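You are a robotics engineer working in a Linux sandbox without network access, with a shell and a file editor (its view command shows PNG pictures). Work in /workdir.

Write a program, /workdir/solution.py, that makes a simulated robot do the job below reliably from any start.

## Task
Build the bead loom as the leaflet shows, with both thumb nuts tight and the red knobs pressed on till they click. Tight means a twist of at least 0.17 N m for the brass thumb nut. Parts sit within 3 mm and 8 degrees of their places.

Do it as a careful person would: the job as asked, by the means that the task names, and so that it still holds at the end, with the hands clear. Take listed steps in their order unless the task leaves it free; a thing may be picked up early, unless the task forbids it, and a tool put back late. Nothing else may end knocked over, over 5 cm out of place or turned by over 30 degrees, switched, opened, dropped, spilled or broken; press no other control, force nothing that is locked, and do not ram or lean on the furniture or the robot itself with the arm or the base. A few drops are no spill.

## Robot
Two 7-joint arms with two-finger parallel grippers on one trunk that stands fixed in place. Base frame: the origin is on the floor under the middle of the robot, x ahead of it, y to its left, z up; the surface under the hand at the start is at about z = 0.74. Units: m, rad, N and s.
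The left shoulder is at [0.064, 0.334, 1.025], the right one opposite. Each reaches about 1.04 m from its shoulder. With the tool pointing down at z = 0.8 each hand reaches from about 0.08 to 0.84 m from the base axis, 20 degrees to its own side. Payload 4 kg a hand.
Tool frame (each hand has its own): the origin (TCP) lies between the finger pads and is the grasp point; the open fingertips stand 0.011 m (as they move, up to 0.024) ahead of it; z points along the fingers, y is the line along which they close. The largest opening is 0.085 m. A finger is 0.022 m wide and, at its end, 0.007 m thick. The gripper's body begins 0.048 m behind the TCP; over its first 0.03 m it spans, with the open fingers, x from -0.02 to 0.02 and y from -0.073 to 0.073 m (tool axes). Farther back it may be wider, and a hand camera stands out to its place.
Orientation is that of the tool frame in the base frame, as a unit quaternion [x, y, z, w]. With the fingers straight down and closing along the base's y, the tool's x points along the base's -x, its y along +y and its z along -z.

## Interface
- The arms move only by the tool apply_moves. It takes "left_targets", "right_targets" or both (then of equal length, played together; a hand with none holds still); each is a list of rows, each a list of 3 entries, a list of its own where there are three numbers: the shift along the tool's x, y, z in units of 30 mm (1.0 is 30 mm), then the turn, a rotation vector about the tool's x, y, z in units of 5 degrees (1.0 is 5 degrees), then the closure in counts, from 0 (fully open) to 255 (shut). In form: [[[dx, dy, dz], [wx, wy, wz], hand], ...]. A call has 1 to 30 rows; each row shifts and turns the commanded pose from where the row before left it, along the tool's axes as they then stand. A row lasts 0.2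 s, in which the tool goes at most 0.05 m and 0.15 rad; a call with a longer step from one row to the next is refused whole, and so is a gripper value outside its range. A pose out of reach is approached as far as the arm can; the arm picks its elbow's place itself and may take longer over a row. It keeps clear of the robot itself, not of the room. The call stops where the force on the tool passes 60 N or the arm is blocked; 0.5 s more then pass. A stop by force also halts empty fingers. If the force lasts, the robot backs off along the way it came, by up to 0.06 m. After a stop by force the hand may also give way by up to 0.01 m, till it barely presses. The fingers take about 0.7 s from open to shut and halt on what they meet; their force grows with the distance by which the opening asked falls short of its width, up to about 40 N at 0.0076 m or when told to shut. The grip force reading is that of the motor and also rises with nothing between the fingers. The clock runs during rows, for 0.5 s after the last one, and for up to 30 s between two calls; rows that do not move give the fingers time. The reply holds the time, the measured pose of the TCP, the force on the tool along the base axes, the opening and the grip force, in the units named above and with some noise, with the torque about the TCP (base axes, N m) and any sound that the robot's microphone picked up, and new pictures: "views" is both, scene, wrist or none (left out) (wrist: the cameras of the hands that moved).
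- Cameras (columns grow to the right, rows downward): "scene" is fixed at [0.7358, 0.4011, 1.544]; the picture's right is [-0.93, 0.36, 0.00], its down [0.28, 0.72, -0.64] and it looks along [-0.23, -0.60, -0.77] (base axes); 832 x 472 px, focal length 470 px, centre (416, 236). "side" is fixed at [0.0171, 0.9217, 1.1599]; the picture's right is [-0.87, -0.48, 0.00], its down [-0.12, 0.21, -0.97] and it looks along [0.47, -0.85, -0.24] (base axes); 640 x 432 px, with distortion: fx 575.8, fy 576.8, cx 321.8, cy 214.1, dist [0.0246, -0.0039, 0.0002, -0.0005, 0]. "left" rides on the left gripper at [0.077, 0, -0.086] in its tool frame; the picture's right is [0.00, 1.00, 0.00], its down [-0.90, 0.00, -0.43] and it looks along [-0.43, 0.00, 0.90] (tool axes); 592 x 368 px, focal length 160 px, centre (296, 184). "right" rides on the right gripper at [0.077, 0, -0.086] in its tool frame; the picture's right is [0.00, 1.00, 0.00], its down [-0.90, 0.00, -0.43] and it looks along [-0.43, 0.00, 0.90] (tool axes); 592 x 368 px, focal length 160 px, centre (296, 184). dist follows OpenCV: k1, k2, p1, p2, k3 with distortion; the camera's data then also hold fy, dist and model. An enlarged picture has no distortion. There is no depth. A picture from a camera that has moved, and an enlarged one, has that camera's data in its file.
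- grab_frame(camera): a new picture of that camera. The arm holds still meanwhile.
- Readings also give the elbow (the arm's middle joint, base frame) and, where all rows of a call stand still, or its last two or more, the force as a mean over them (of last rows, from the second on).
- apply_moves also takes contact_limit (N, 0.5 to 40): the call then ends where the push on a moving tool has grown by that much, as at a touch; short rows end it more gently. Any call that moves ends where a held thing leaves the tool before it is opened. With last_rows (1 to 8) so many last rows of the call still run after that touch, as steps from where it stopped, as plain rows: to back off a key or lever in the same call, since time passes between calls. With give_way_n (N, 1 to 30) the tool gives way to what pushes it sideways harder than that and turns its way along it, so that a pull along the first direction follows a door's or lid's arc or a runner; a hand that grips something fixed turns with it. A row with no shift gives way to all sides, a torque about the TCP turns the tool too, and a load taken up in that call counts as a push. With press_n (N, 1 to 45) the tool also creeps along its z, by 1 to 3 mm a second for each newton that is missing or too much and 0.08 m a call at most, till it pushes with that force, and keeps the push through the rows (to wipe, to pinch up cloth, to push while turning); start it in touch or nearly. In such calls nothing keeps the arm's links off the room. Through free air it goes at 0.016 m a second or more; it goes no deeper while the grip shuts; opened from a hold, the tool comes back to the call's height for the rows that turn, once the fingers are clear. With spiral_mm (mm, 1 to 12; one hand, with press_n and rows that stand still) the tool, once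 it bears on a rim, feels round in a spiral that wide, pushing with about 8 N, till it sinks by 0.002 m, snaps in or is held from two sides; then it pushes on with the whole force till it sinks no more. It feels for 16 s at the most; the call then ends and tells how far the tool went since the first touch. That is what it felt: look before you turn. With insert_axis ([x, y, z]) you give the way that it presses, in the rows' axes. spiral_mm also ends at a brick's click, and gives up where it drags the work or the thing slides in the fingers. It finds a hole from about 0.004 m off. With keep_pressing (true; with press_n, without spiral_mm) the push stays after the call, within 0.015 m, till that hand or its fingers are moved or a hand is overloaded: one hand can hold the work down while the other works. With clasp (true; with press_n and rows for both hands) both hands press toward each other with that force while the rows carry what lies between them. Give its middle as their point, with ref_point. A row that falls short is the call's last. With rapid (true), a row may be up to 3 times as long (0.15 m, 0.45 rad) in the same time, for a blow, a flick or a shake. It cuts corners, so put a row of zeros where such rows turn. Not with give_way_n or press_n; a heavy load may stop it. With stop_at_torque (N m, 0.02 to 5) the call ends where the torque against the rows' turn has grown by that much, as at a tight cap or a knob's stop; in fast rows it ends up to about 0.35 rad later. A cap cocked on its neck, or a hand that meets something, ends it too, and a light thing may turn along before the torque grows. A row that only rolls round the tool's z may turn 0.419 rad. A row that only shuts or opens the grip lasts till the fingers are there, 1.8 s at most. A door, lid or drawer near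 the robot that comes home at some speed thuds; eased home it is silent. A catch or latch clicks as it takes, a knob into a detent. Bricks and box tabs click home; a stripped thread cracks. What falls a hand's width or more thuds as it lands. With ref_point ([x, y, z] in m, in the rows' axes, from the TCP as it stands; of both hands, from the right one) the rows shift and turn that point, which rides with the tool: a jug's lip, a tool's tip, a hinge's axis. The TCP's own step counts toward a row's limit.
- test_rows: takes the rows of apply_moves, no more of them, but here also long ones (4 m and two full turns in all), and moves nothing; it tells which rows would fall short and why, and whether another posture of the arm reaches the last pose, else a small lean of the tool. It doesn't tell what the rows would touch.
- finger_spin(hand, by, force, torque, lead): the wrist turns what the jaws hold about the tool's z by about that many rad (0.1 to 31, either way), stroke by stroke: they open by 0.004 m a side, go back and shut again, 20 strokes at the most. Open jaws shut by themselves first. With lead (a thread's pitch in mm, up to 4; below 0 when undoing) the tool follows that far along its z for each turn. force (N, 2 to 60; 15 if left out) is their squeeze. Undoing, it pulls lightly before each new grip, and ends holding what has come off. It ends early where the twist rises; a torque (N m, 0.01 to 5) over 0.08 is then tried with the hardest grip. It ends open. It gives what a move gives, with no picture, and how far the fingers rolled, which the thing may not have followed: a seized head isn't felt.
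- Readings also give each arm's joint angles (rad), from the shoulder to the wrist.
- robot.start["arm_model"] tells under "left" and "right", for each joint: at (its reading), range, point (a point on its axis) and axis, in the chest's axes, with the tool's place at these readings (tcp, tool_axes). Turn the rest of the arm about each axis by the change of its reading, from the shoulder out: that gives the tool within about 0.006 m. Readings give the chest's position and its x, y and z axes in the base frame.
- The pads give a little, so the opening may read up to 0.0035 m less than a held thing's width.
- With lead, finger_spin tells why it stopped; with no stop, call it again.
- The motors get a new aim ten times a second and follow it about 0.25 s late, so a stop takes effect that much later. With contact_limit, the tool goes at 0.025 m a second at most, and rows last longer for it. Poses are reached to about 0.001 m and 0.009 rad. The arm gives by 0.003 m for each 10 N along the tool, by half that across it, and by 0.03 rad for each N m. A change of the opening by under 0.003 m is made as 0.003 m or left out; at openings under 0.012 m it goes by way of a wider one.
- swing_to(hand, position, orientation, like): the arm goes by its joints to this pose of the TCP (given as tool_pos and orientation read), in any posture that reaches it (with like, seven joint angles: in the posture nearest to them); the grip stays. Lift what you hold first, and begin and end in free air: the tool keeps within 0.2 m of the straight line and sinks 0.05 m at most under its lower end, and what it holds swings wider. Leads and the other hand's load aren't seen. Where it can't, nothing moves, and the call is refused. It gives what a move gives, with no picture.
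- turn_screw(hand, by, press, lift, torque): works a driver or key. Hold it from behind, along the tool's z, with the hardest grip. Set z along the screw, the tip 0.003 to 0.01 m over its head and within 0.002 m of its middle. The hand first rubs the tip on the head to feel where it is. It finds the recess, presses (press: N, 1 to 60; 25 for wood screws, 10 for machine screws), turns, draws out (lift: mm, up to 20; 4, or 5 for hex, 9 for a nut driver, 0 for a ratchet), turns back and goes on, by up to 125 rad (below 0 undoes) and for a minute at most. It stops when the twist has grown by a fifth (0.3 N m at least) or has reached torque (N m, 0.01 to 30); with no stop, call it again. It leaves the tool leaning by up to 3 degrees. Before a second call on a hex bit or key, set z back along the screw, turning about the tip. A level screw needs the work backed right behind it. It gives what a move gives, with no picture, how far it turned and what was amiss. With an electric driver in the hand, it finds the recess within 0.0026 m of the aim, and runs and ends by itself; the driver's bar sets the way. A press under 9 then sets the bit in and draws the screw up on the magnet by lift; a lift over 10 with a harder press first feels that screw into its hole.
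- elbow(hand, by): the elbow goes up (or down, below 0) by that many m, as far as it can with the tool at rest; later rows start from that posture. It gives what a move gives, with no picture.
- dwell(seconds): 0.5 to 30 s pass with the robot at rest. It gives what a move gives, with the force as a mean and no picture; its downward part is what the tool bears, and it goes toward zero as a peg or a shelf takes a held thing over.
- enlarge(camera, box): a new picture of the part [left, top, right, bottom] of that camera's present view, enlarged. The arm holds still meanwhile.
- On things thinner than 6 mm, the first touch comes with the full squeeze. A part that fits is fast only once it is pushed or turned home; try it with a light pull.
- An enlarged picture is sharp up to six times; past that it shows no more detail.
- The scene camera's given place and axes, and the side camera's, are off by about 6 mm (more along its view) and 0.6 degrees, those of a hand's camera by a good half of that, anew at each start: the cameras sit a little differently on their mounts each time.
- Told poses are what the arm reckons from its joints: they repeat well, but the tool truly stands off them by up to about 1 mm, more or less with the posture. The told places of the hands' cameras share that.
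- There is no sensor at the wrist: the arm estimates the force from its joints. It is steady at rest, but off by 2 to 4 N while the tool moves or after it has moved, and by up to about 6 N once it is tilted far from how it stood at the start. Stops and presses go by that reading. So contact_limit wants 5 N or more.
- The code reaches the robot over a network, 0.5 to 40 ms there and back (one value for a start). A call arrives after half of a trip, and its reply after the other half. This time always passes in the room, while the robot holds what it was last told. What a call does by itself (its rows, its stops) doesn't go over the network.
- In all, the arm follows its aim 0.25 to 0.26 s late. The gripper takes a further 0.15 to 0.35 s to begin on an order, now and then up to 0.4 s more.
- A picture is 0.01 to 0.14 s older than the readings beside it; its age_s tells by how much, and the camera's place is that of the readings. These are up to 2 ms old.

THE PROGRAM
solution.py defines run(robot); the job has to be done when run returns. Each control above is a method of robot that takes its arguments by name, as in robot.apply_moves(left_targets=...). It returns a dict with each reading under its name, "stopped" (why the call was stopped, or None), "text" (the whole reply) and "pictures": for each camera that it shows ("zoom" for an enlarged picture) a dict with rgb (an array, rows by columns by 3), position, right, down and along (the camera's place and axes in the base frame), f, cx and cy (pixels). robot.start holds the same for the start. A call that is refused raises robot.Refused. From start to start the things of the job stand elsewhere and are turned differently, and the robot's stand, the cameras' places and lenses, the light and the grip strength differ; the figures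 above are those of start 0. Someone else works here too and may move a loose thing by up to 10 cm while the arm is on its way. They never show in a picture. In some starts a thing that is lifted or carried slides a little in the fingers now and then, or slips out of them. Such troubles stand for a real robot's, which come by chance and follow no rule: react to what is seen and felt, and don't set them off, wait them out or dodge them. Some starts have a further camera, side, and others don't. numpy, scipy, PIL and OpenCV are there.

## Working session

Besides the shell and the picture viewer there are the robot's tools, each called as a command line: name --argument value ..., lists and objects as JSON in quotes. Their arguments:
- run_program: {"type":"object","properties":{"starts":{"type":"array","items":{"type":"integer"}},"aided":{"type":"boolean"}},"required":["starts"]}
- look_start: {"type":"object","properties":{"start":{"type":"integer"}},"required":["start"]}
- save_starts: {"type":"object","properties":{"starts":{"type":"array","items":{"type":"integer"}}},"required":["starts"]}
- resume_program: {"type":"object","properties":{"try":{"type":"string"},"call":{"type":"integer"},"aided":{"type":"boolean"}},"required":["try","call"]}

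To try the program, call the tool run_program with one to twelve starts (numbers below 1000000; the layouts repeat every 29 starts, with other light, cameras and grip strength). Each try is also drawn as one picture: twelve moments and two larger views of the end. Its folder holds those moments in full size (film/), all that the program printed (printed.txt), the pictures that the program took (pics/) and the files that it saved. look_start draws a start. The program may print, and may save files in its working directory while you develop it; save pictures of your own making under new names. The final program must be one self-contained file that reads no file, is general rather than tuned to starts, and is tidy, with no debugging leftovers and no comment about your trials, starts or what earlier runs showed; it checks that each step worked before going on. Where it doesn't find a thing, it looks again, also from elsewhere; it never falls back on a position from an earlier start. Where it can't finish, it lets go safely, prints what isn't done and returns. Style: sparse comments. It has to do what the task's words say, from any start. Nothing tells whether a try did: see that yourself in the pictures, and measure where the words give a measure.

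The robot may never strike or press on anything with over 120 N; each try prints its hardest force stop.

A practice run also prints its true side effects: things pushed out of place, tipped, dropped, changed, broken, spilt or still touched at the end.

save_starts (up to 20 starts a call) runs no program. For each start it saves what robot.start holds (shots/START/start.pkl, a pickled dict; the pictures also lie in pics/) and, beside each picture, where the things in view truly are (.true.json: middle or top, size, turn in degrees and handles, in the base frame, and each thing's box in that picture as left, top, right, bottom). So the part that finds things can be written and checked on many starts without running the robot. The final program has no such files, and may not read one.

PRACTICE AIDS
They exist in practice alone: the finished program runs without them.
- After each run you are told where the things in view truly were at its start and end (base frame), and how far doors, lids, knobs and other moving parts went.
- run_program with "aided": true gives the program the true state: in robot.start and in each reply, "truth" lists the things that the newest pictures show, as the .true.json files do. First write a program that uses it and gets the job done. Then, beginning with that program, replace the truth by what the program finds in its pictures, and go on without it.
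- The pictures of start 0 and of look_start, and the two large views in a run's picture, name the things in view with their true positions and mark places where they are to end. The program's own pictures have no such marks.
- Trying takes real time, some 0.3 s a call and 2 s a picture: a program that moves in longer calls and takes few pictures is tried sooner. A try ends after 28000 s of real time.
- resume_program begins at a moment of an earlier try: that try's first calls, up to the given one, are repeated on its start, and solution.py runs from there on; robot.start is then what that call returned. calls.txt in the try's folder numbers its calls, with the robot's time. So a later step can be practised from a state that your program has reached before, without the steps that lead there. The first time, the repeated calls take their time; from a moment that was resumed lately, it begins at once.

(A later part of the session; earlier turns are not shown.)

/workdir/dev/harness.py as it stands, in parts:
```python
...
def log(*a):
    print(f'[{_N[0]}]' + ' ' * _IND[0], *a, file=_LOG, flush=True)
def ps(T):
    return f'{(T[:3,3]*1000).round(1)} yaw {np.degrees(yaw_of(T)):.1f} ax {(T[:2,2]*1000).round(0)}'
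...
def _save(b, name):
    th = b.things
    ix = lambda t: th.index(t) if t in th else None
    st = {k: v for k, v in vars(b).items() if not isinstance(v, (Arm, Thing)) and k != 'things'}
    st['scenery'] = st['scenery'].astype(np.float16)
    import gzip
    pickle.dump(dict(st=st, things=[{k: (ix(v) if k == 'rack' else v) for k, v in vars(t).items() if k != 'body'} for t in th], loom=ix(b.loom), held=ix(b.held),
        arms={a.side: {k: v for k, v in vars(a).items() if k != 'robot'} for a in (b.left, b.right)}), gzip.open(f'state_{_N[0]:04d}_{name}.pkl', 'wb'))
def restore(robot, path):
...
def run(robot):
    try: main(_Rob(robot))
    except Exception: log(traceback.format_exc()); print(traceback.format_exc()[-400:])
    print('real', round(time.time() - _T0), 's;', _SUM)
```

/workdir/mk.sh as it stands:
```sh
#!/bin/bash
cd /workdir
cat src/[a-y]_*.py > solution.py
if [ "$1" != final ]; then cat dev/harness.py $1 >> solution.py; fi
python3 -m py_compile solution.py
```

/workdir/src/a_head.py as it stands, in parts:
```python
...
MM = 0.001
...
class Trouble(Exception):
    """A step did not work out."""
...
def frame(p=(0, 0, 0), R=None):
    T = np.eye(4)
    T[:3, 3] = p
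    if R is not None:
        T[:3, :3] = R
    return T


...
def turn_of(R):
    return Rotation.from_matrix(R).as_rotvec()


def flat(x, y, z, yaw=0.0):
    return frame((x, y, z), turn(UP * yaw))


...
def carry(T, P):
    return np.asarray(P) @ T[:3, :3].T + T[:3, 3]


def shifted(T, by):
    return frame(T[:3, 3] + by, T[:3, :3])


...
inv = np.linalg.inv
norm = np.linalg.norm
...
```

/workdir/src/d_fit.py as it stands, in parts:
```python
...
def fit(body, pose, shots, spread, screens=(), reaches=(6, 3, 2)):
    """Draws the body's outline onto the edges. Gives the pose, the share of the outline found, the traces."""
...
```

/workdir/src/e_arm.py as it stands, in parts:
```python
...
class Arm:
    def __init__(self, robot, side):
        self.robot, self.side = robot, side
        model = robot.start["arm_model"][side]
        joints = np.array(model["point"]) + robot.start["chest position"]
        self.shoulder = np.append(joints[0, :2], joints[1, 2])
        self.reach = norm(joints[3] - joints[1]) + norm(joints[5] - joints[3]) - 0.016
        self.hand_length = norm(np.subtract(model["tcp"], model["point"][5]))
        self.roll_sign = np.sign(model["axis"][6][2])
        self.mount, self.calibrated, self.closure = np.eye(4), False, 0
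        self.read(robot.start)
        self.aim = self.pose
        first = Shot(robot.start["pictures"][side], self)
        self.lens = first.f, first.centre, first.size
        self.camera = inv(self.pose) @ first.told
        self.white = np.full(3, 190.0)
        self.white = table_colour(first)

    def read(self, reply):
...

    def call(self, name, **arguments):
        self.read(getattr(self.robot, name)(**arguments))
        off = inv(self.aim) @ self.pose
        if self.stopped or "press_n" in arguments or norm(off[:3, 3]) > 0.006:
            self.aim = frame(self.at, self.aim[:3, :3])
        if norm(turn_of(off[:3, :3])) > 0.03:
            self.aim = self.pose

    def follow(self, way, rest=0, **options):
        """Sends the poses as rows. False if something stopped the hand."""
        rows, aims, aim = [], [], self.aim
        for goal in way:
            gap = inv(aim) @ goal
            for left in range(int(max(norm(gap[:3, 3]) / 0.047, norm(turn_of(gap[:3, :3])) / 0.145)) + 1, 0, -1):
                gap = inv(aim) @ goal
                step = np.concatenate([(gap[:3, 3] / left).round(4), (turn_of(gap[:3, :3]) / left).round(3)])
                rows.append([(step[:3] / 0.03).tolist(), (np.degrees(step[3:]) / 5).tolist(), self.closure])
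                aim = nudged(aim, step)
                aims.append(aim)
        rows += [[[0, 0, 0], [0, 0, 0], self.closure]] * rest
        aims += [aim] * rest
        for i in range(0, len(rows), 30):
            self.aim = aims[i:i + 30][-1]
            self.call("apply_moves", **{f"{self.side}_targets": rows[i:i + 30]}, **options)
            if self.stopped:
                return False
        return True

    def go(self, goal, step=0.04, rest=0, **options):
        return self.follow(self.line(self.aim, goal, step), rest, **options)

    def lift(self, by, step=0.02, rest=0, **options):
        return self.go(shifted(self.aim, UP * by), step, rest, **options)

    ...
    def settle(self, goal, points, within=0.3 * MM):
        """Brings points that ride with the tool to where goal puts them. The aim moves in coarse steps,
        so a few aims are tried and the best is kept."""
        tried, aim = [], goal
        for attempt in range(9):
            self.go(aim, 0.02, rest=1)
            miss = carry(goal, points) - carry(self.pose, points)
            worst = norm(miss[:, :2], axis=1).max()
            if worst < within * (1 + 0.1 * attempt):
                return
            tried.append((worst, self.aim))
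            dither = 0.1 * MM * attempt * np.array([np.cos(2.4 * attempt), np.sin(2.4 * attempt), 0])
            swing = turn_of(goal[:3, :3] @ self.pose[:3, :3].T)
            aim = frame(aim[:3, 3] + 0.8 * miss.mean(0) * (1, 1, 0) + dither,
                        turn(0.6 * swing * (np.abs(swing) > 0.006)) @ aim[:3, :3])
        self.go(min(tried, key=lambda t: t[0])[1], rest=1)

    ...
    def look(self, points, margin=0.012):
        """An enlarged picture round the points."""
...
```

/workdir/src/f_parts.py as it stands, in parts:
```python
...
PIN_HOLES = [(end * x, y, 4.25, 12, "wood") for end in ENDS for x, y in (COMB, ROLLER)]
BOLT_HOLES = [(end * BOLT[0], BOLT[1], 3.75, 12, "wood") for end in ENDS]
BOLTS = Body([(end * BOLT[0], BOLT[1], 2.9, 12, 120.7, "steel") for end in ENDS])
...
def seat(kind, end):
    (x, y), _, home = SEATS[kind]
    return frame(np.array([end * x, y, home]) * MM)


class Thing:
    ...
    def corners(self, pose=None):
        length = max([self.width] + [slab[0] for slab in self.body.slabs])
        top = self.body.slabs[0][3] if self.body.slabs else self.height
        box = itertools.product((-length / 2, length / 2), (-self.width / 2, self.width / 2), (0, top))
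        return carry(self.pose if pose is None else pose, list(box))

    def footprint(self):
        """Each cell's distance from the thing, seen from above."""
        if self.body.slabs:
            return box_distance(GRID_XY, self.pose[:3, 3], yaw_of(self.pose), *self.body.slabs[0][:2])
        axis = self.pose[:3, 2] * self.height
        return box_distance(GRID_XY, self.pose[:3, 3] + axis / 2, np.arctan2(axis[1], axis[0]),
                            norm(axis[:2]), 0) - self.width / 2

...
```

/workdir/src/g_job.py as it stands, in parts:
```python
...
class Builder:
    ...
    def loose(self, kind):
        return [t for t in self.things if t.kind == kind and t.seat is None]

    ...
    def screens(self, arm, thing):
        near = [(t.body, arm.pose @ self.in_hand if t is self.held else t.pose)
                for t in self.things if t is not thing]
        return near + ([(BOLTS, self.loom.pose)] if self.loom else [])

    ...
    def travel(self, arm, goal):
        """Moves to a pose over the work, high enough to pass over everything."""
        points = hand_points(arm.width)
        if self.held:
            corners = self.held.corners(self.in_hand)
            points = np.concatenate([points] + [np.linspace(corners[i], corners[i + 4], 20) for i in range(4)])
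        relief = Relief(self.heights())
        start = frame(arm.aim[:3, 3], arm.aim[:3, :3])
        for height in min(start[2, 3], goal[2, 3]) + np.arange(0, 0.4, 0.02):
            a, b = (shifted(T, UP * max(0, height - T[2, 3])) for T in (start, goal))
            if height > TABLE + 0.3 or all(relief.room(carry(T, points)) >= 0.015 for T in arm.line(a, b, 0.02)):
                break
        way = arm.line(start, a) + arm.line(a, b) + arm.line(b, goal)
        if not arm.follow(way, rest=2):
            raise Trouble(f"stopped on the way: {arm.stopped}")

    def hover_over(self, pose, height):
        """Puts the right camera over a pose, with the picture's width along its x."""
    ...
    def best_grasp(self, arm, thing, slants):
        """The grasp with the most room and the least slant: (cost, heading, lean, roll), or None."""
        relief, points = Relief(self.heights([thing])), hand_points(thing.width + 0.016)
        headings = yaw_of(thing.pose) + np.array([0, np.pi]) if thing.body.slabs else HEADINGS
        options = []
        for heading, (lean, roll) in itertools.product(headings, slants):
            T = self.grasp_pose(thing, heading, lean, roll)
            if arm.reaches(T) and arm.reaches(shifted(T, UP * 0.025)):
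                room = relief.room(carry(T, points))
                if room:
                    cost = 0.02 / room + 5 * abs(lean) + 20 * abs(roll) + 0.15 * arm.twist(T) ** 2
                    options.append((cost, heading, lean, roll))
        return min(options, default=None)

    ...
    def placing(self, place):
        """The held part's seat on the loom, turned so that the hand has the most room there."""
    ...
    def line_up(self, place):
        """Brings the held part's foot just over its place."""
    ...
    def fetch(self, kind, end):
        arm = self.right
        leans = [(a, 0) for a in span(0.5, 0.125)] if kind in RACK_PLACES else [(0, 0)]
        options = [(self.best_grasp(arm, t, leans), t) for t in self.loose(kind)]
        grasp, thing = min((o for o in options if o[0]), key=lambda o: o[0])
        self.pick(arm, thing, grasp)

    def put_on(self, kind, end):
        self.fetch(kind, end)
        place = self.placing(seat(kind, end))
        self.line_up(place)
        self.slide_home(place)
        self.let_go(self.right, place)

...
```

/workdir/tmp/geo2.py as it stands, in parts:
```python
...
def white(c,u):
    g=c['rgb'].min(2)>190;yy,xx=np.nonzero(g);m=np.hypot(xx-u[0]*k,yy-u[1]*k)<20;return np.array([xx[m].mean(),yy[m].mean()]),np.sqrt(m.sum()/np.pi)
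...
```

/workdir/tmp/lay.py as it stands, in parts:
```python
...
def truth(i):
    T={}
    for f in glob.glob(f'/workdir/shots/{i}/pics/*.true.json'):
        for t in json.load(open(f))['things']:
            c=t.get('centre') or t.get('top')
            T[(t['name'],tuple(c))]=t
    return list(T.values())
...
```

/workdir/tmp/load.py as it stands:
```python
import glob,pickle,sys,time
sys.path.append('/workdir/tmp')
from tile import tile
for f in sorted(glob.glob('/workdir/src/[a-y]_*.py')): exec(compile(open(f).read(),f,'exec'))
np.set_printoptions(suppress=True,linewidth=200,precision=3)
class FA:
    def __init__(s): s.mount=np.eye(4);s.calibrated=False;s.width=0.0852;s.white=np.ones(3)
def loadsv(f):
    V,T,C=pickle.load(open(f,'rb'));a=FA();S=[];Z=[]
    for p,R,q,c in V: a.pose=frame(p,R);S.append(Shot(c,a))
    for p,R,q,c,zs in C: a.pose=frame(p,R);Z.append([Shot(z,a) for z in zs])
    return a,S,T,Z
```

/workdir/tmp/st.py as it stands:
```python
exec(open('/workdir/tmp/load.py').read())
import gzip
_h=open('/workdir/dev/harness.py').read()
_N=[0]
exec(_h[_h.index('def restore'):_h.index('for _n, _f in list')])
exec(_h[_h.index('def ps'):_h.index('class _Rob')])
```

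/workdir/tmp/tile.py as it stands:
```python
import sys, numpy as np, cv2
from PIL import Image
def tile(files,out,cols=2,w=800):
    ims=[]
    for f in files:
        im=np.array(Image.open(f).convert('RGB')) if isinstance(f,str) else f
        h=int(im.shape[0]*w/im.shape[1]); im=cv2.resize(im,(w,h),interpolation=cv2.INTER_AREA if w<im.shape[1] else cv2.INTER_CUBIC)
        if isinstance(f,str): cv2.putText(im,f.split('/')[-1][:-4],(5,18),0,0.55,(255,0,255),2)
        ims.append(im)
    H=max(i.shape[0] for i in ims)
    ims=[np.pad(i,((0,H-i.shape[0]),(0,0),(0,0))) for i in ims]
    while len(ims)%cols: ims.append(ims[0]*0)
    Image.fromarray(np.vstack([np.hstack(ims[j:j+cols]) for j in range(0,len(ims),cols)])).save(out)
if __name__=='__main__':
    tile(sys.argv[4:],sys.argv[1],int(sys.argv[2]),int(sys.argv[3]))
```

View /workdir/tmp/t.png

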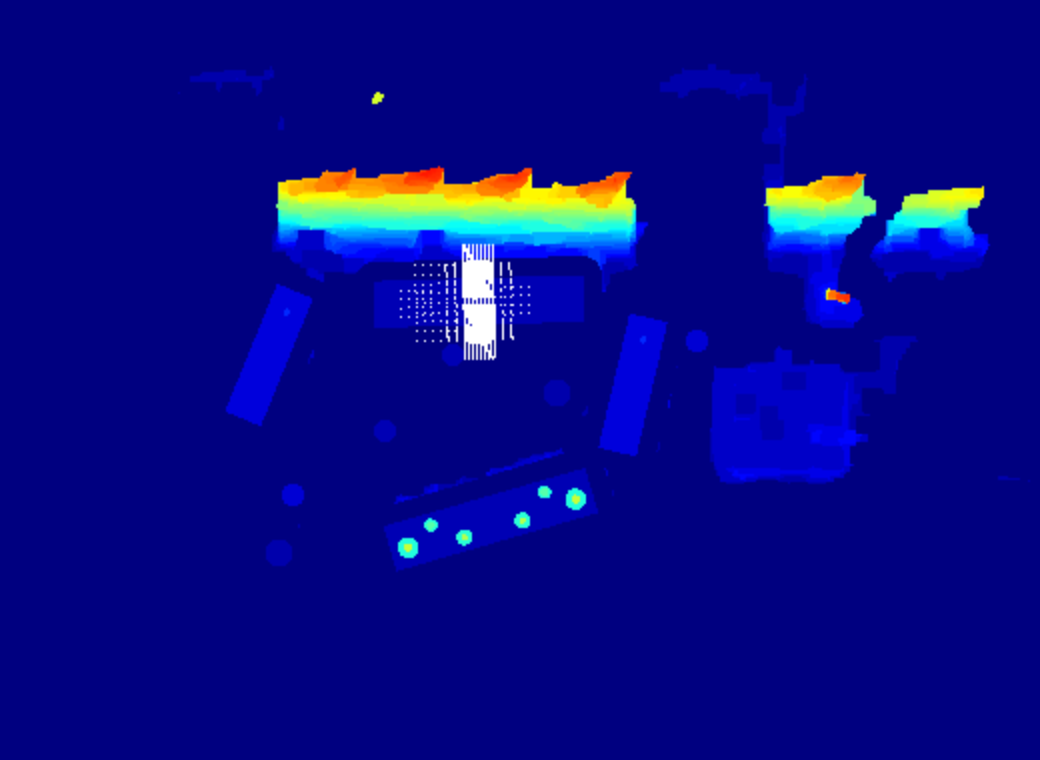

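```bash
cd /workdir
python3 - <<'E'
exec(open('/workdir/tmp/st.py').read())
import json
from lay import truth
ims=[]
for i in range(29):
    st=pickle.load(open(f'/workdir/shots/{i}/start.pkl','rb'))
    p=st['pictures']['scene']
    t=[x for x in truth(i) if 'plain' in x['name']][0]
    m=np.array(t['middle']); yaw=np.radians(t.get('turn',t.get('turned',90)) if not isinstance(t.get('turn'),dict) else 90)
    # rectify about plain side
    R=np.array([p['right'],p['down'],p['along']])
    u,v=np.meshgrid(np.linspace(.2,-.2,300),np.linspace(.12,-.08,150))
    P=np.stack([m[0]+v,m[1]+u,0*u+.746],-1)-p['position'];C=P@R.T
    im=cv2.remap(np.asarray(p['rgb']),(C[...,0]/C[...,2]*p['f']+p['cx']).astype('f4'),(C[...,1]/C[...,2]*p['f']+p['cy']).astype('f4'),cv2.INTER_CUBIC)
    cv2.putText(im,str(i),(3,14),0,.5,(255,0,0));ims.append(im)
ims.append(ims[0]*0)
a=np.vstack([np.hstack(ims[i:i+5]) for i in range(0,30,5)])[...,::-1]
cv2.imwrite('/workdir/tmp/t.png',a)
print(t)
E
```

```text
Traceback (most recent call last):
  File "<stdin>", line 9, in <module>
KeyError: 'middle'
```

View /workdir/tmp/t.png

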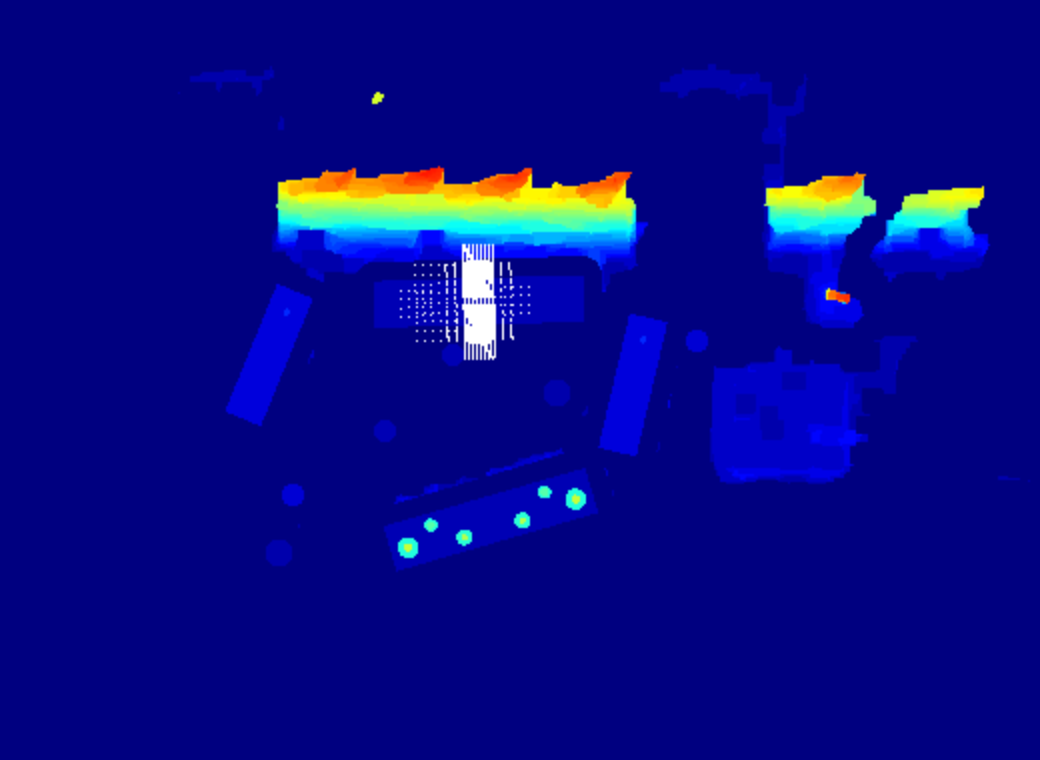

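View /workdir/runs/009_start23/dbg_000_x_c33.jpg

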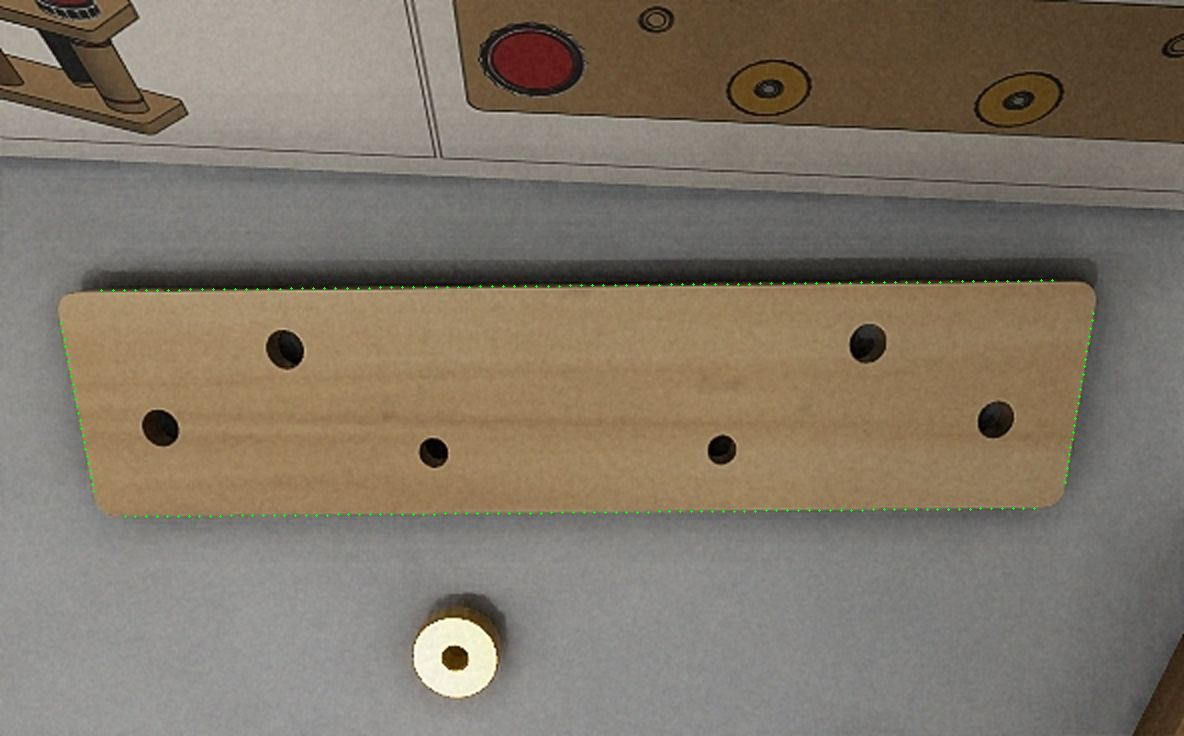

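```bash
cd /workdir && cat tmp/lay.py | head -20; python3 - <<'E'
exec(open('/workdir/tmp/st.py').read())
import json
from lay import truth
ims=[]
print([x for x in truth(0) if 'plain' in x['name']][0])
for i in range(29):
    st=pickle.load(open(f'/workdir/shots/{i}/start.pkl','rb'))
    p=st['pictures']['scene']
    t=[x for x in truth(i) if 'plain' in x['name']][0]
    m=np.array([v for k,v in t.items() if k in('position','pos','centre','at','center','xyz')][0])
    R=np.array([p['right'],p['down'],p['along']])
    u,v=np.meshgrid(np.linspace(.2,-.2,300),np.linspace(.12,-.08,150))
    P=np.stack([m[0]+v,m[1]+u,0*u+.746],-1)-p['position'];C=P@R.T
    im=cv2.remap(np.asarray(p['rgb']),(C[...,0]/C[...,2]*p['f']+p['cx']).astype('f4'),(C[...,1]/C[...,2]*p['f']+p['cy']).astype('f4'),cv2.INTER_CUBIC)
    cv2.putText(im,str(i),(3,14),0,.5,(255,0,0));ims.append(im)
ims.append(ims[0]*0)
a=np.vstack([np.hstack(ims[i:i+5]) for i in range(0,30,5)])[...,::-1]
cv2.imwrite('/workdir/tmp/t.png',a)
E
```

```text
import json,glob,numpy as np,cv2,collections
from PIL import Image
def truth(i):
    T={}
    for f in glob.glob(f'/workdir/shots/{i}/pics/*.true.json'):
        for t in json.load(open(f))['things']:
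            c=t.get('centre') or t.get('top')
            T[(t['name'],tuple(c))]=t
    return list(T.values())
if __name__=='__main__':
    ims=[];sz=collections.defaultdict(set)
    for i in range(29):
        T=truth(i)
        im=np.full((300,400,3),255,np.uint8)
        P=lambda x,y:(int((0.45-y)*330),int((1.05-x)*330))
        for x in (0.2,0.4,0.6,0.8,1.0): cv2.line(im,P(x,1),P(x,-1),(220,220,220))
        for y in (-0.6,-0.4,-0.2,0,0.2,0.4): cv2.line(im,P(0,y),P(2,y),(220,220,220) if y else (150,150,150))
        for t in T:
            sz[t['name']].add((tuple(t['size']),tuple(t.get('foot_top_z',[]))))
            c=t['centre'];a=np.radians(t['yaw']);s=t['size']
{'name': 'plain loom side', 'centre': [0.693, -0.151, 0.746], 'size': [0.26, 0.056, 0.012], 'yaw': -87.0, 'tilt': 0, 'foot_top_z': [0.74, 0.752], 'box': [230, 247, 292, 266]}
```

View /workdir/tmp/t.png

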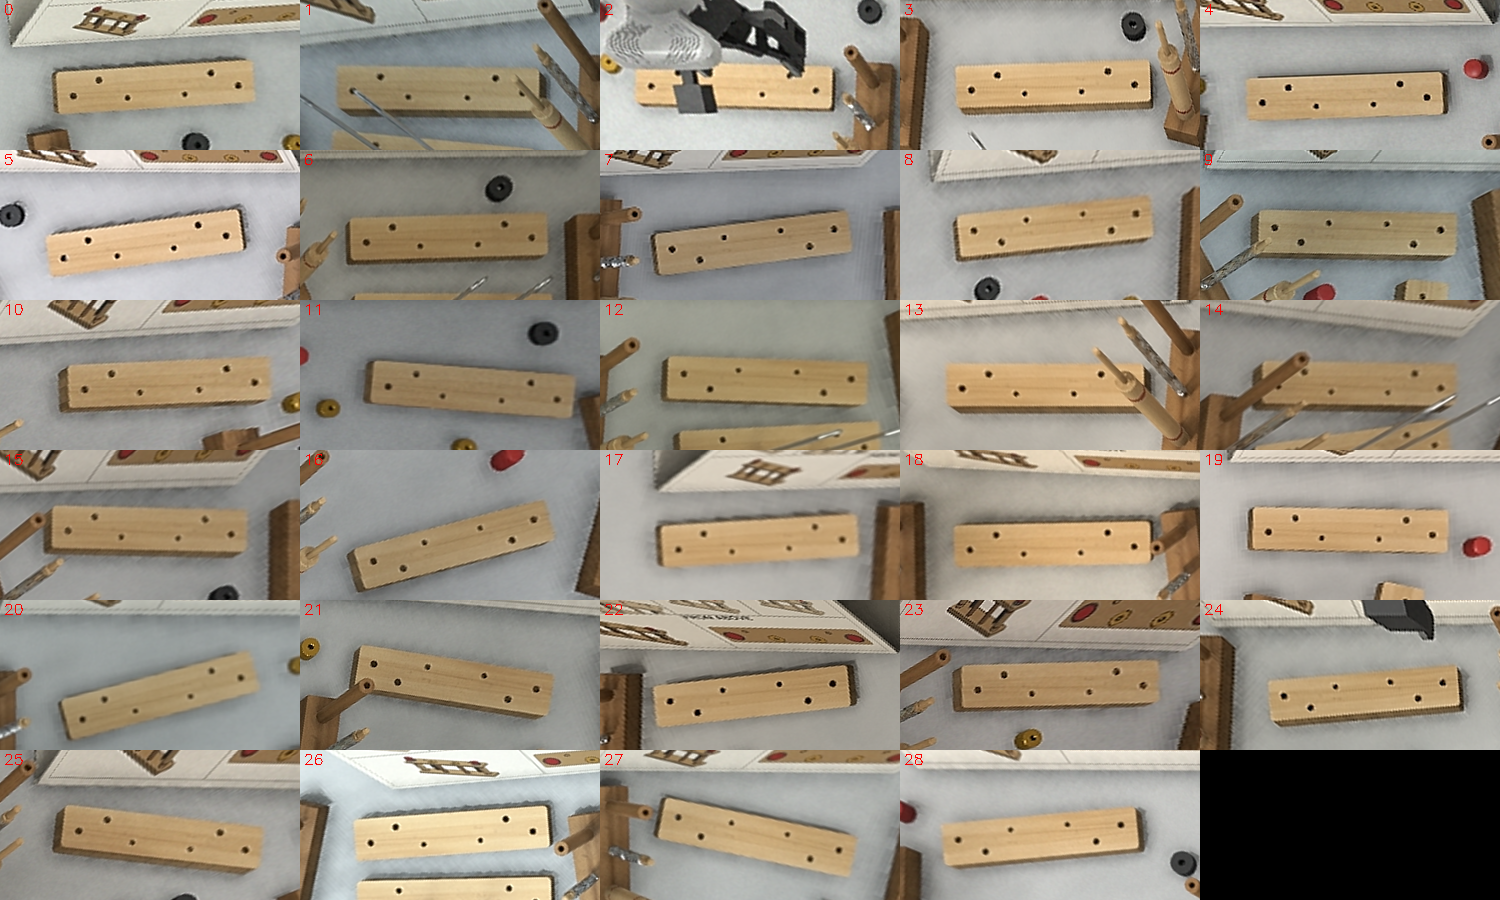

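```bash
cd /workdir
python3 - <<'E'
s=open('src/e_arm.py').read()
a=s.index('    def call('); b=s.index('    def follow')
s=s[:a]+'''    def call(self, name, **arguments):
        self.read(getattr(self.robot, name)(**arguments))
        if name != "apply_moves" or "the measured one" in self.text:
            self.aim = self.pose
        elif self.stopped or "press_n" in arguments:
            self.recall(0)

    def recall(self, slack=1.1 * MM):
        """Corrects the record of the commanded pose where it has drifted from the measured one."""
        off = inv(self.aim) @ self.pose
        self.aim = frame((self.pose if norm(off[:3, 3]) > slack else self.aim)[:3, 3],
                         (self.pose if norm(turn_of(off[:3, :3])) > 0.013 else self.aim)[:3, :3])

'''+s[b:]
s=s.replace('''        tried, aim = [], goal
''','''        tried, aim = [], goal
        self.recall()
''')
open('src/e_arm.py','w').write(s)
s=open('src/g_job.py').read()
s=s.replace('thing.width + 0.016','thing.width + 0.01')
s=s.replace('''            raise Trouble(f"stopped on the way: {arm.stopped}")
''','''            raise Trouble(f"stopped on the way: {arm.stopped}")
        arm.recall()
''')
open('src/g_job.py','w').write(s)
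s=open('src/f_parts.py').read()
s=s.replace('3.75, 12','3.4, 12')
open('src/f_parts.py','w').write(s)
E
ls runs/013_start23/*.pkl
cat > tmp/x1.py <<'E'
def main(robot):
    b = restore(robot, '/workdir/runs/013_start23/state_0213_put_on.pkl')
    arm = b.right
    b.scenery[b.loose('plain')[0].footprint()<0.03]=0
    b.put_on('plain', 1)
    b.fetch('nut', -1)
    place = b.placing(seat('nut', -1))
    def ml(place):
        top = [t for t in b.things if t.kind == 'plain'][0]
        shots = [arm.look(carry(top.pose, list(itertools.product((-.12,0.04), (-0.028, 0.028), (0.012,)))), 0.008)]
        pose, share, _ = fit(top.body, top.pose, shots, (5, 5, 1, 0.2, 0.2, 30), b.screens(arm, top), (10,6,3,2))
        b.loom.pose = pose @ inv(top.seat)
        shots = [arm.look(carry(b.loom.pose, [(-.038,-.012,.115)]), 0.02)]
        fit(BOLTS, b.loom.pose, shots, (1,1,.5,.1,.1,.1), b.screens(arm, b.loom)[:-1])
    b.measure_loom = ml
    b.line_up(place)
E
./mk.sh tmp/x1.py
```

```text
runs/013_start23/state_0209_line_up.pkl
runs/013_start23/state_0213_put_on.pkl
```

resume_program --try "013_start23" --call 213 --aided true

```text
start 23: the program ran to its end; ended at 407 s after 47 calls; force stops 0; side effects: loom nut0 is still touched; picture: runs/014_start23/film.png
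truly, at the start (base frame, m): bolted loom side middle [0.448, -0.215, 0.801], turned -74.0 degrees; plain loom side middle [0.725, -0.202, 0.746], turned -88.0 degrees; oak spacer tube middle [0.708, 0.041, 0.8], turned -112.0 degrees; spring comb middle [0.654, 0.063, 0.8], turned -112.0 degrees; warp roller middle [0.601, 0.085, 0.812], turned -112.0 degrees; black ratchet disc middle [0.406, 0.05, 0.744], turned 25.0 degrees; oak spacer tube middle [0.673, -0.407, 0.8], turned -104.0 degrees; spring comb middle [0.616, -0.393, 0.8], turned -104.0 degrees; warp roller middle [0.56, -0.379, 0.812], turned -104.0 degrees; black ratchet disc middle [0.607, -0.298, 0.744], turned -56.0 degrees; brass thumb nut middle [0.559, -0.084, 0.745], turned -50.0 degrees; red roller knob middle [0.478, 0.031, 0.75], turned 179.0 degrees; brass thumb nut middle [0.655, -0.168, 0.745], turned -55.0 degrees; red roller knob middle [0.673, -0.473, 0.75], turned -56.0 degrees; oak parts rack middle [0.616, -0.393, 0.758], turned -104.0 degrees; gold barrel bead middle [0.554, -0.536, 0.749], turned -110.0 degrees
truly, at the end (base frame, m): bolted loom side middle [0.449, -0.216, 0.801], turned -74.0 degrees; plain loom side middle [0.45, -0.216, 0.838], turned -74.0 degrees; oak spacer tube middle [0.448, -0.255, 0.792], turned -116.0 degrees; spring comb middle [0.483, -0.283, 0.792], turned -145.0 degrees; warp roller middle [0.415, -0.112, 0.804], turned 114.0 degrees; black ratchet disc middle [0.406, 0.05, 0.744], turned 25.0 degrees; oak spacer tube middle [0.427, -0.182, 0.792], turned -108.0 degrees; spring comb middle [0.443, -0.141, 0.792], turned -48.0 degrees; warp roller middle [0.474, -0.322, 0.804], turned -28.0 degrees; black ratchet disc middle [0.607, -0.298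, 0.744], turned -56.0 degrees; brass thumb nut middle [0.429, -0.181, 0.871], turned -144.0 degrees; red roller knob middle [0.478, 0.031, 0.75], turned 179.0 degrees; brass thumb nut middle [0.655, -0.168, 0.745], turned -55.0 degrees; red roller knob middle [0.673, -0.473, 0.75], turned -56.0 degrees; oak parts rack middle [0.616, -0.393, 0.758], turned -103.0 degrees; white pot lid middle [0.397, 0.445, 0.745], turned -90.0 degrees
^^^^^^^^^^^^^^^^^^^^^^^^^^^^^^^^^^^
        arms={a.side: {k: v for k, v in vars(a).items() if k != 'robot'} for a in (b.left, b.right)}), gzip.open(f'state_{_N[0]:04d}_{name}.pkl', 'wb'))
        ^^^^^^^^^^^^^^^^^^^^^^^^^^^^^^^^^^^^^^^^^^^^^^^^^^^^^^^^^^^^^^^^^^^^^^^^^^^^^^^^^^^^^^^^^^^^^^^^^^^^^^^^^^^^^^^^^^^^^^^^^^^^^^^^^^^^^^^^^^^^^^^^
AttributeError: Can't get local object 'main.<locals>.ml'

real 120 s; []
```

```bash
cd /workdir && sed -i "s/if not isinstance(v, (Arm, Thing)) and k != 'things'}/if not isinstance(v, (Arm, Thing)) and k != 'things' and not callable(v)}/; s/print(traceback.format_exc()\[-400:\])/print(traceback.format_exc()[-150:])/" dev/harness.py; grep -v '^ ' runs/014_start23/log.txt | grep -v 'best_grasp\|inspect\|-> True'| cut -c1-300 ; cd runs/014_start23; python3 ../../tmp/tile.py /workdir/tmp/t.png 3 620 $(ls dbg_* | grep -v bolted)
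```

```text
[213] put_on plain 1
[213]  fetch plain 1
[213]    -> (8.297,1.601,0,0)
[213]   pick right plain[ 722. -200.  740.] (8.297,1.601,0,0)
[216]     fit plain #0 share 1.00 n 458 [ 726.4 -202.1  739.9] yaw -88.2 ax [-0. -0.] d [ 0.38  0.4  -0.14] [0. 0. 1.]
[219]     fit plain #1 share 0.94 n 408 [ 725.8 -201.7  739.8] yaw -88.2 ax [-0. -0.] d [-0.17  0.3  -0.09] [0. 0. 2.]
[221]      > apply_moves {'contact_limit': 10} [] t 354.1 [0.7258, -0.2002, 0.7612] F [-1.0, 3.1, 0.7] T [-0.54, 0.06, 0.13] w 0.066
[221]    settle [ 725.8 -201.7  760.8] yaw 91.8 ax [0. 0.] .. 0.0005
[222]     miss [[-0.15, -0.11, 0.77]] rot [-6. -3.  1.] F [-0.5  1.1  1.6]
[224]    in_hand [ 0.4 -0.  21. ] yaw 180.0 ax [ 4. -1.] w 0.0559
[224]  placing [ 0.  0. 92.] yaw 0.0 ax [0. 0.]
[224]   -> [ 0.  0. 92.] yaw 0.0 ax [0. 0.]
[224]  line_up [ 0.  0. 92.] yaw 0.0 ax [0. 0.]
[225]   measure_loom [ 0.  0. 92.] yaw 0.0 ax [0. 0.]
[227]    fit bolted #2 share 0.95 n 39 [ 450.1 -215.2  739.4] yaw -73.9 ax [ 0. -0.] d [-0.34 -0.26  0.  ] [-0.  0. -1.]
[229]   measure_held
[230]    fit plain #3 share 0.85 n 309 [ 449.5 -214.5  871.5] yaw -73.5 ax [ 5. -6.] d [-0.46 -0.    0.08] [ 1.  0. -1.]
[230]    in_hand [ 0.9 -0.3 21. ] yaw -180.0 ax [ 4. -2.] w 0.0559
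[230]   settle [ 450.7 -216.   891.4] yaw 106.1 ax [-3.  3.] ..
[233]    miss [[-0.07, -0.12, -0.86], [0.3, -0.02, 0.35]] rot [-4. -6.  2.] F [-0.9  0.7 -1.2]
[233]  slide_home [ 0.  0. 92.] yaw 0.0 ax [0. 0.]
[235]     > apply_moves {'contact_limit': 18} [] t 374.1 [0.4506, -0.216, 0.8566] F [0.5, -0.5, -0.9] T [-0.12, 0.22, 0.06] w 0.0559
[236]     > apply_moves {'contact_limit': 18} [] t 376.0 [0.451, -0.2157, 0.8524] F [0.9, 2.3, 2.9] T [-0.72, 0.12, 0.06] w 0.0559
[236]   -> (5.074e-05,2.9)
[236]  let_go right [ 0.  0. 92.] yaw 0.0 ax [0. 0.]
[238] fetch nut -1
[238]   -> (0.801,0.3491,0,0)
[238]   -> (0.8006,0.5236,0,0)
[238]  pick right nut[560. -83. 740.] (0.8006,0.5236,0,0)
[241]    fit nut #4 share 0.70 n 79 [560.3 -83.6 739.9] yaw -0.0 ax [0. 0.] d [-0.18 -0.23 -0.08] [-0.  0.  0.]
[244]    fit nut #5 share 0.80 n 85 [560.1 -83.  740. ] yaw -0.0 ax [0. 0.] d [0.01 0.12 0.07] [-0.  0. -0.]
[246]     > apply_moves {'contact_limit': 10} [] t 390.9 [0.5588, -0.082, 0.7671] F [-0.7, 0.3, 2.1] T [-0.14, -0.01, 0.12] w 0.0348
[246]   settle [560.1 -83.  766.1] yaw 30.0 ax [0. 0.] .. 0.0005
[247]    miss [[-0.07, 0.19, -0.21]] rot [-9. -5. -5.] F [-1.   1.2  1. ]
[249]   in_hand [-0.3 -0.2 26.4] yaw 30.3 ax [-1. -4.] w 0.0245
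[249] placing [-38. -12. 104.] yaw 0.0 ax [0. 0.]
[249]  -> [-38. -12. 104.] yaw 10.0 ax [0. 0.]
[249] line_up [-38. -12. 104.] yaw 10.0 ax [0. 0.]
[251]  fit plain #6 share 0.88 n 266 [ 452.1 -215.6  831.6] yaw -74.0 ax [ 0. -0.] d [0.98 1.82 0.23] [-0.  0. -2.]
[252]  fit x #7 share 0.73 n 27 [ 451.4 -215.3  739.9] yaw -74.0 ax [ 0. -0.] d [-0.52 -0.55  0.24] [ 0. -0.  0.]
[254]  measure_held
[255]   fit nut #8 share 0.96 n 52 [ 430.1 -181.7  866.4] yaw -33.4 ax [ 5. -5.] d [0.14 0.01 0.08] [0. 0. 0.]
[255]   in_hand [-0.5 -0.2 26.3] yaw 0.0 ax [-1. -4.] w 0.0245
[255]  settle [ 430. -183.  893.] yaw -64.0 ax [4. 3.] ..
[260]   miss [[-0.18, -0.31, 1.07]] rot [-5. -4. -3.] F [-0.7  2.3 -1.3]
[260] Traceback (most recent call last):
AttributeError: Can't get local object 'main.<locals>.ml'
```

View /workdir/tmp/t.png

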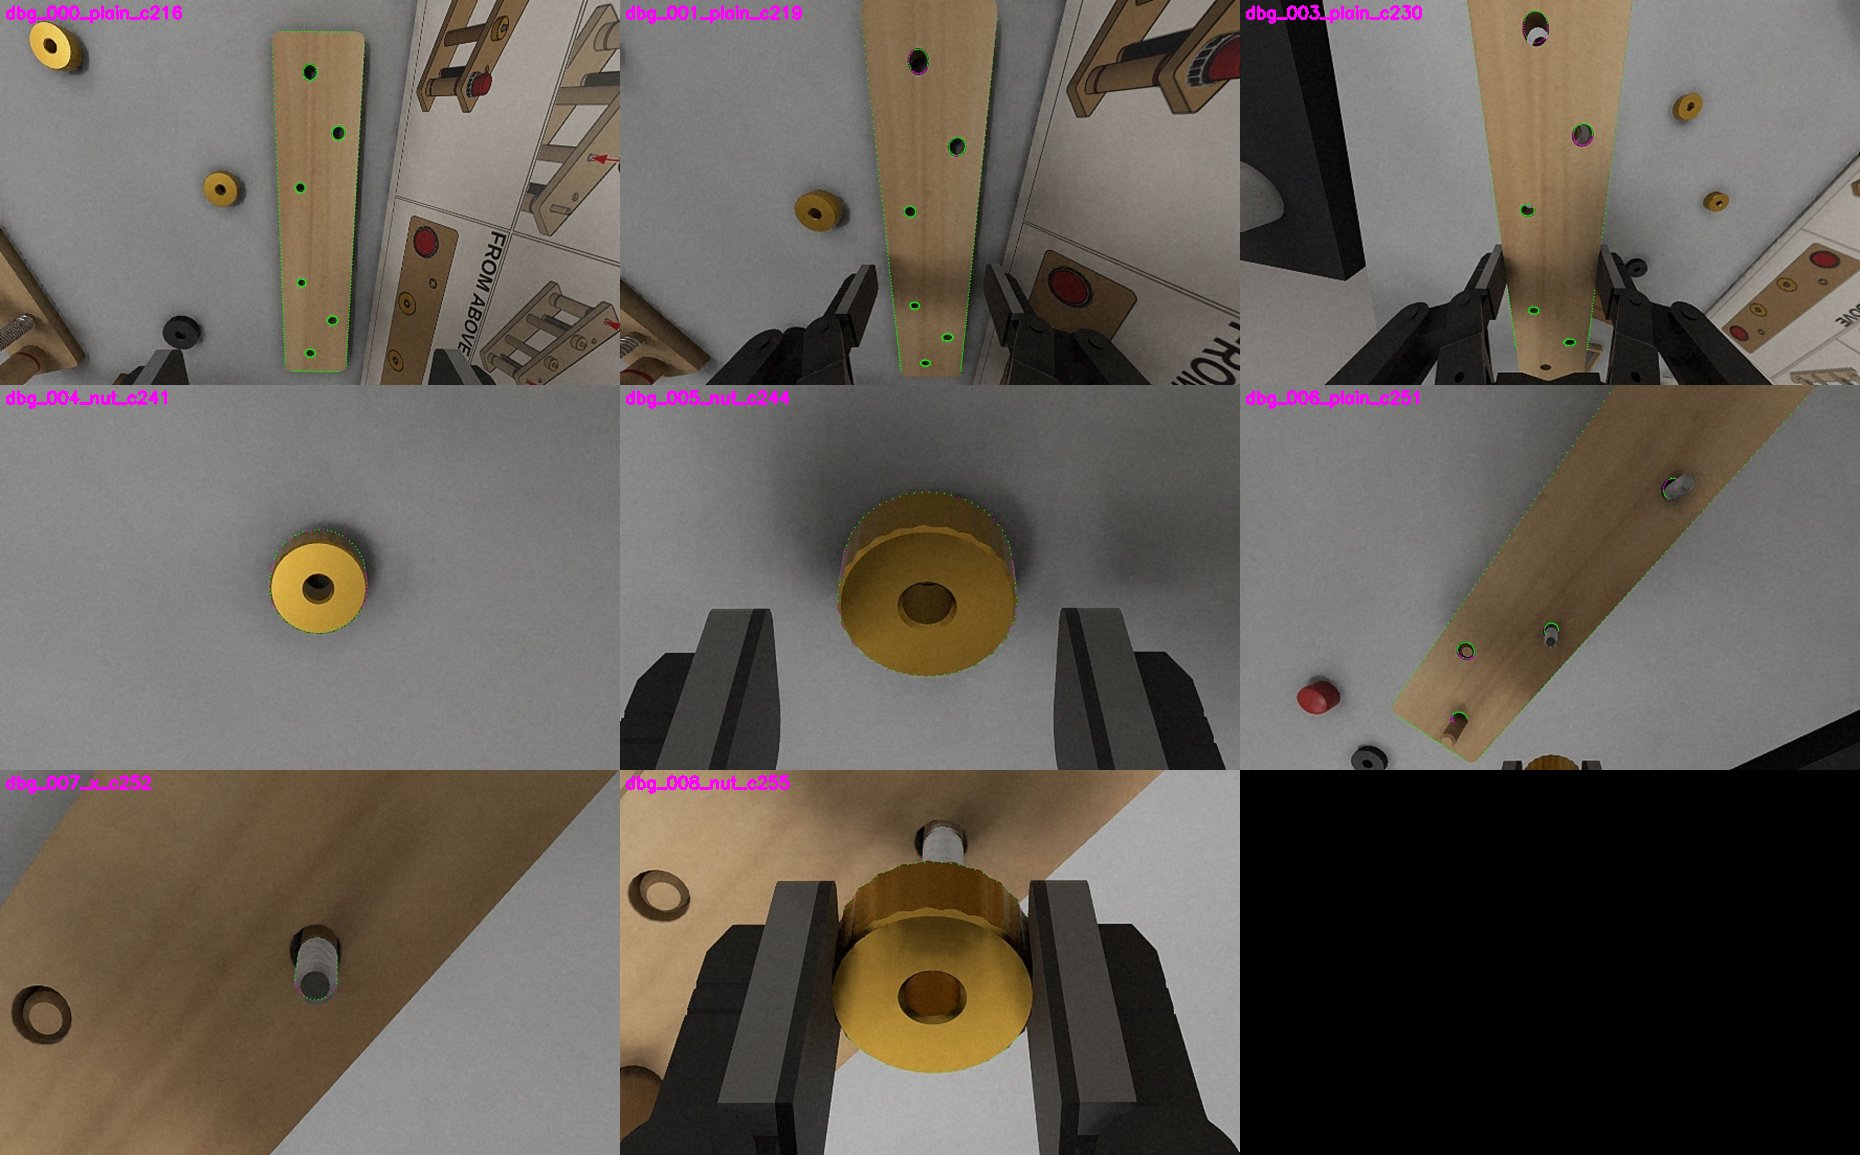

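```bash
cd /workdir && cat > tmp/nutbase.py <<'E'
def base(robot):
    b = restore(robot, '/workdir/runs/014_start23/state_0238_put_on.pkl'); _N[0]=260
    arm = b.right; arm.read(robot.start); arm.aim = arm.pose; arm.closure=255
    b.held = min(b.loose('nut'), key=lambda t: t.pose[0,3])
    b.in_hand = frame((-.0005,-.0002,.0263), np.diag([1.,-1,-1]))
    b.loom.pose = flat(.4514,-.2153,.7399,np.radians(-74))
    place = seat('nut', -1)
    def rep(s): log(s, ps(inv(b.loom.pose @ place) @ arm.pose @ b.in_hand), arm.force, arm.torque, arm.width, arm.roll)
    return b, arm, place, rep
E
cat tmp/nutbase.py > tmp/x1.py; cat >> tmp/x1.py <<'E'
def main(robot):
    b, arm, place, rep = base(robot)
    rep('start')
    arm.go(shifted(arm.aim, (-0.0009,0,0)), rest=1); rep('shift')
    for i in range(10):
        arm.lift(-0.001, rest=2); rep(i)
        if arm.force[2] > 6: break
    arm.look(b.held.corners(arm.pose @ b.in_hand), .02)
    arm.call('finger_spin', hand='right', by=6.3, force=20, torque=0.3, lead=1.0); rep('spin')
    arm.look(b.held.corners(arm.pose @ b.in_hand), .02)
    arm.call('finger_spin', hand='right', by=12.6, force=20, torque=0.3, lead=1.5); rep('spin')
    arm.look(b.held.corners(arm.pose @ b.in_hand), .02)
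E
./mk.sh tmp/x1.py
```

```text
(no output)
```

resume_program --try "014_start23" --call 260 --aided true

```text
start 23: the program ran to its end; ended at 427 s after 16 calls; force stops 0; side effects: none; picture: runs/015_start23/film.png
truly, at the start (base frame, m): bolted loom side middle [0.448, -0.215, 0.801], turned -74.0 degrees; plain loom side middle [0.725, -0.202, 0.746], turned -88.0 degrees; oak spacer tube middle [0.708, 0.041, 0.8], turned -112.0 degrees; spring comb middle [0.654, 0.063, 0.8], turned -112.0 degrees; warp roller middle [0.601, 0.085, 0.812], turned -112.0 degrees; black ratchet disc middle [0.406, 0.05, 0.744], turned 25.0 degrees; oak spacer tube middle [0.673, -0.407, 0.8], turned -104.0 degrees; spring comb middle [0.616, -0.393, 0.8], turned -104.0 degrees; warp roller middle [0.56, -0.379, 0.812], turned -104.0 degrees; black ratchet disc middle [0.607, -0.298, 0.744], turned -56.0 degrees; brass thumb nut middle [0.559, -0.084, 0.745], turned -50.0 degrees; red roller knob middle [0.478, 0.031, 0.75], turned 179.0 degrees; brass thumb nut middle [0.655, -0.168, 0.745], turned -55.0 degrees; red roller knob middle [0.673, -0.473, 0.75], turned -56.0 degrees; oak parts rack middle [0.616, -0.393, 0.758], turned -104.0 degrees; gold barrel bead middle [0.554, -0.536, 0.749], turned -110.0 degrees
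truly, at the end (base frame, m): bolted loom side middle [0.449, -0.216, 0.801], turned -74.0 degrees; plain loom side middle [0.739, -0.187, 0.746], turned -87.0 degrees; oak spacer tube middle [0.448, -0.255, 0.792], turned -116.0 degrees; spring comb middle [0.483, -0.283, 0.792], turned -145.0 degrees; warp roller middle [0.415, -0.112, 0.804], turned 114.0 degrees; black ratchet disc middle [0.406, 0.05, 0.744], turned 25.0 degrees; oak spacer tube middle [0.427, -0.182, 0.792], turned -108.0 degrees; spring comb middle [0.442, -0.141, 0.792], turned -47.0 degrees; warp roller middle [0.474, -0.322, 0.804], turned -27.0 degrees; black ratchet disc middle [0.607, -0.298, 0.744], turned -56.0 degrees; brass thumb nut middle [0.559, -0.084, 0.745], turned -50.0 degrees; red roller knob middle [0.478, 0.031, 0.75], turned 179.0 degrees; brass thumb nut middle [0.655, -0.168, 0.745], turned -55.0 degrees; red roller knob middle [0.673, -0.473, 0.75], turned -56.0 degrees; oak parts rack middle [0.616, -0.393, 0.758], turned -103.0 degrees; loom leaflet middle [0.904, -0.174, 0.873], turned -90.0 degrees
real 51 s; []
```

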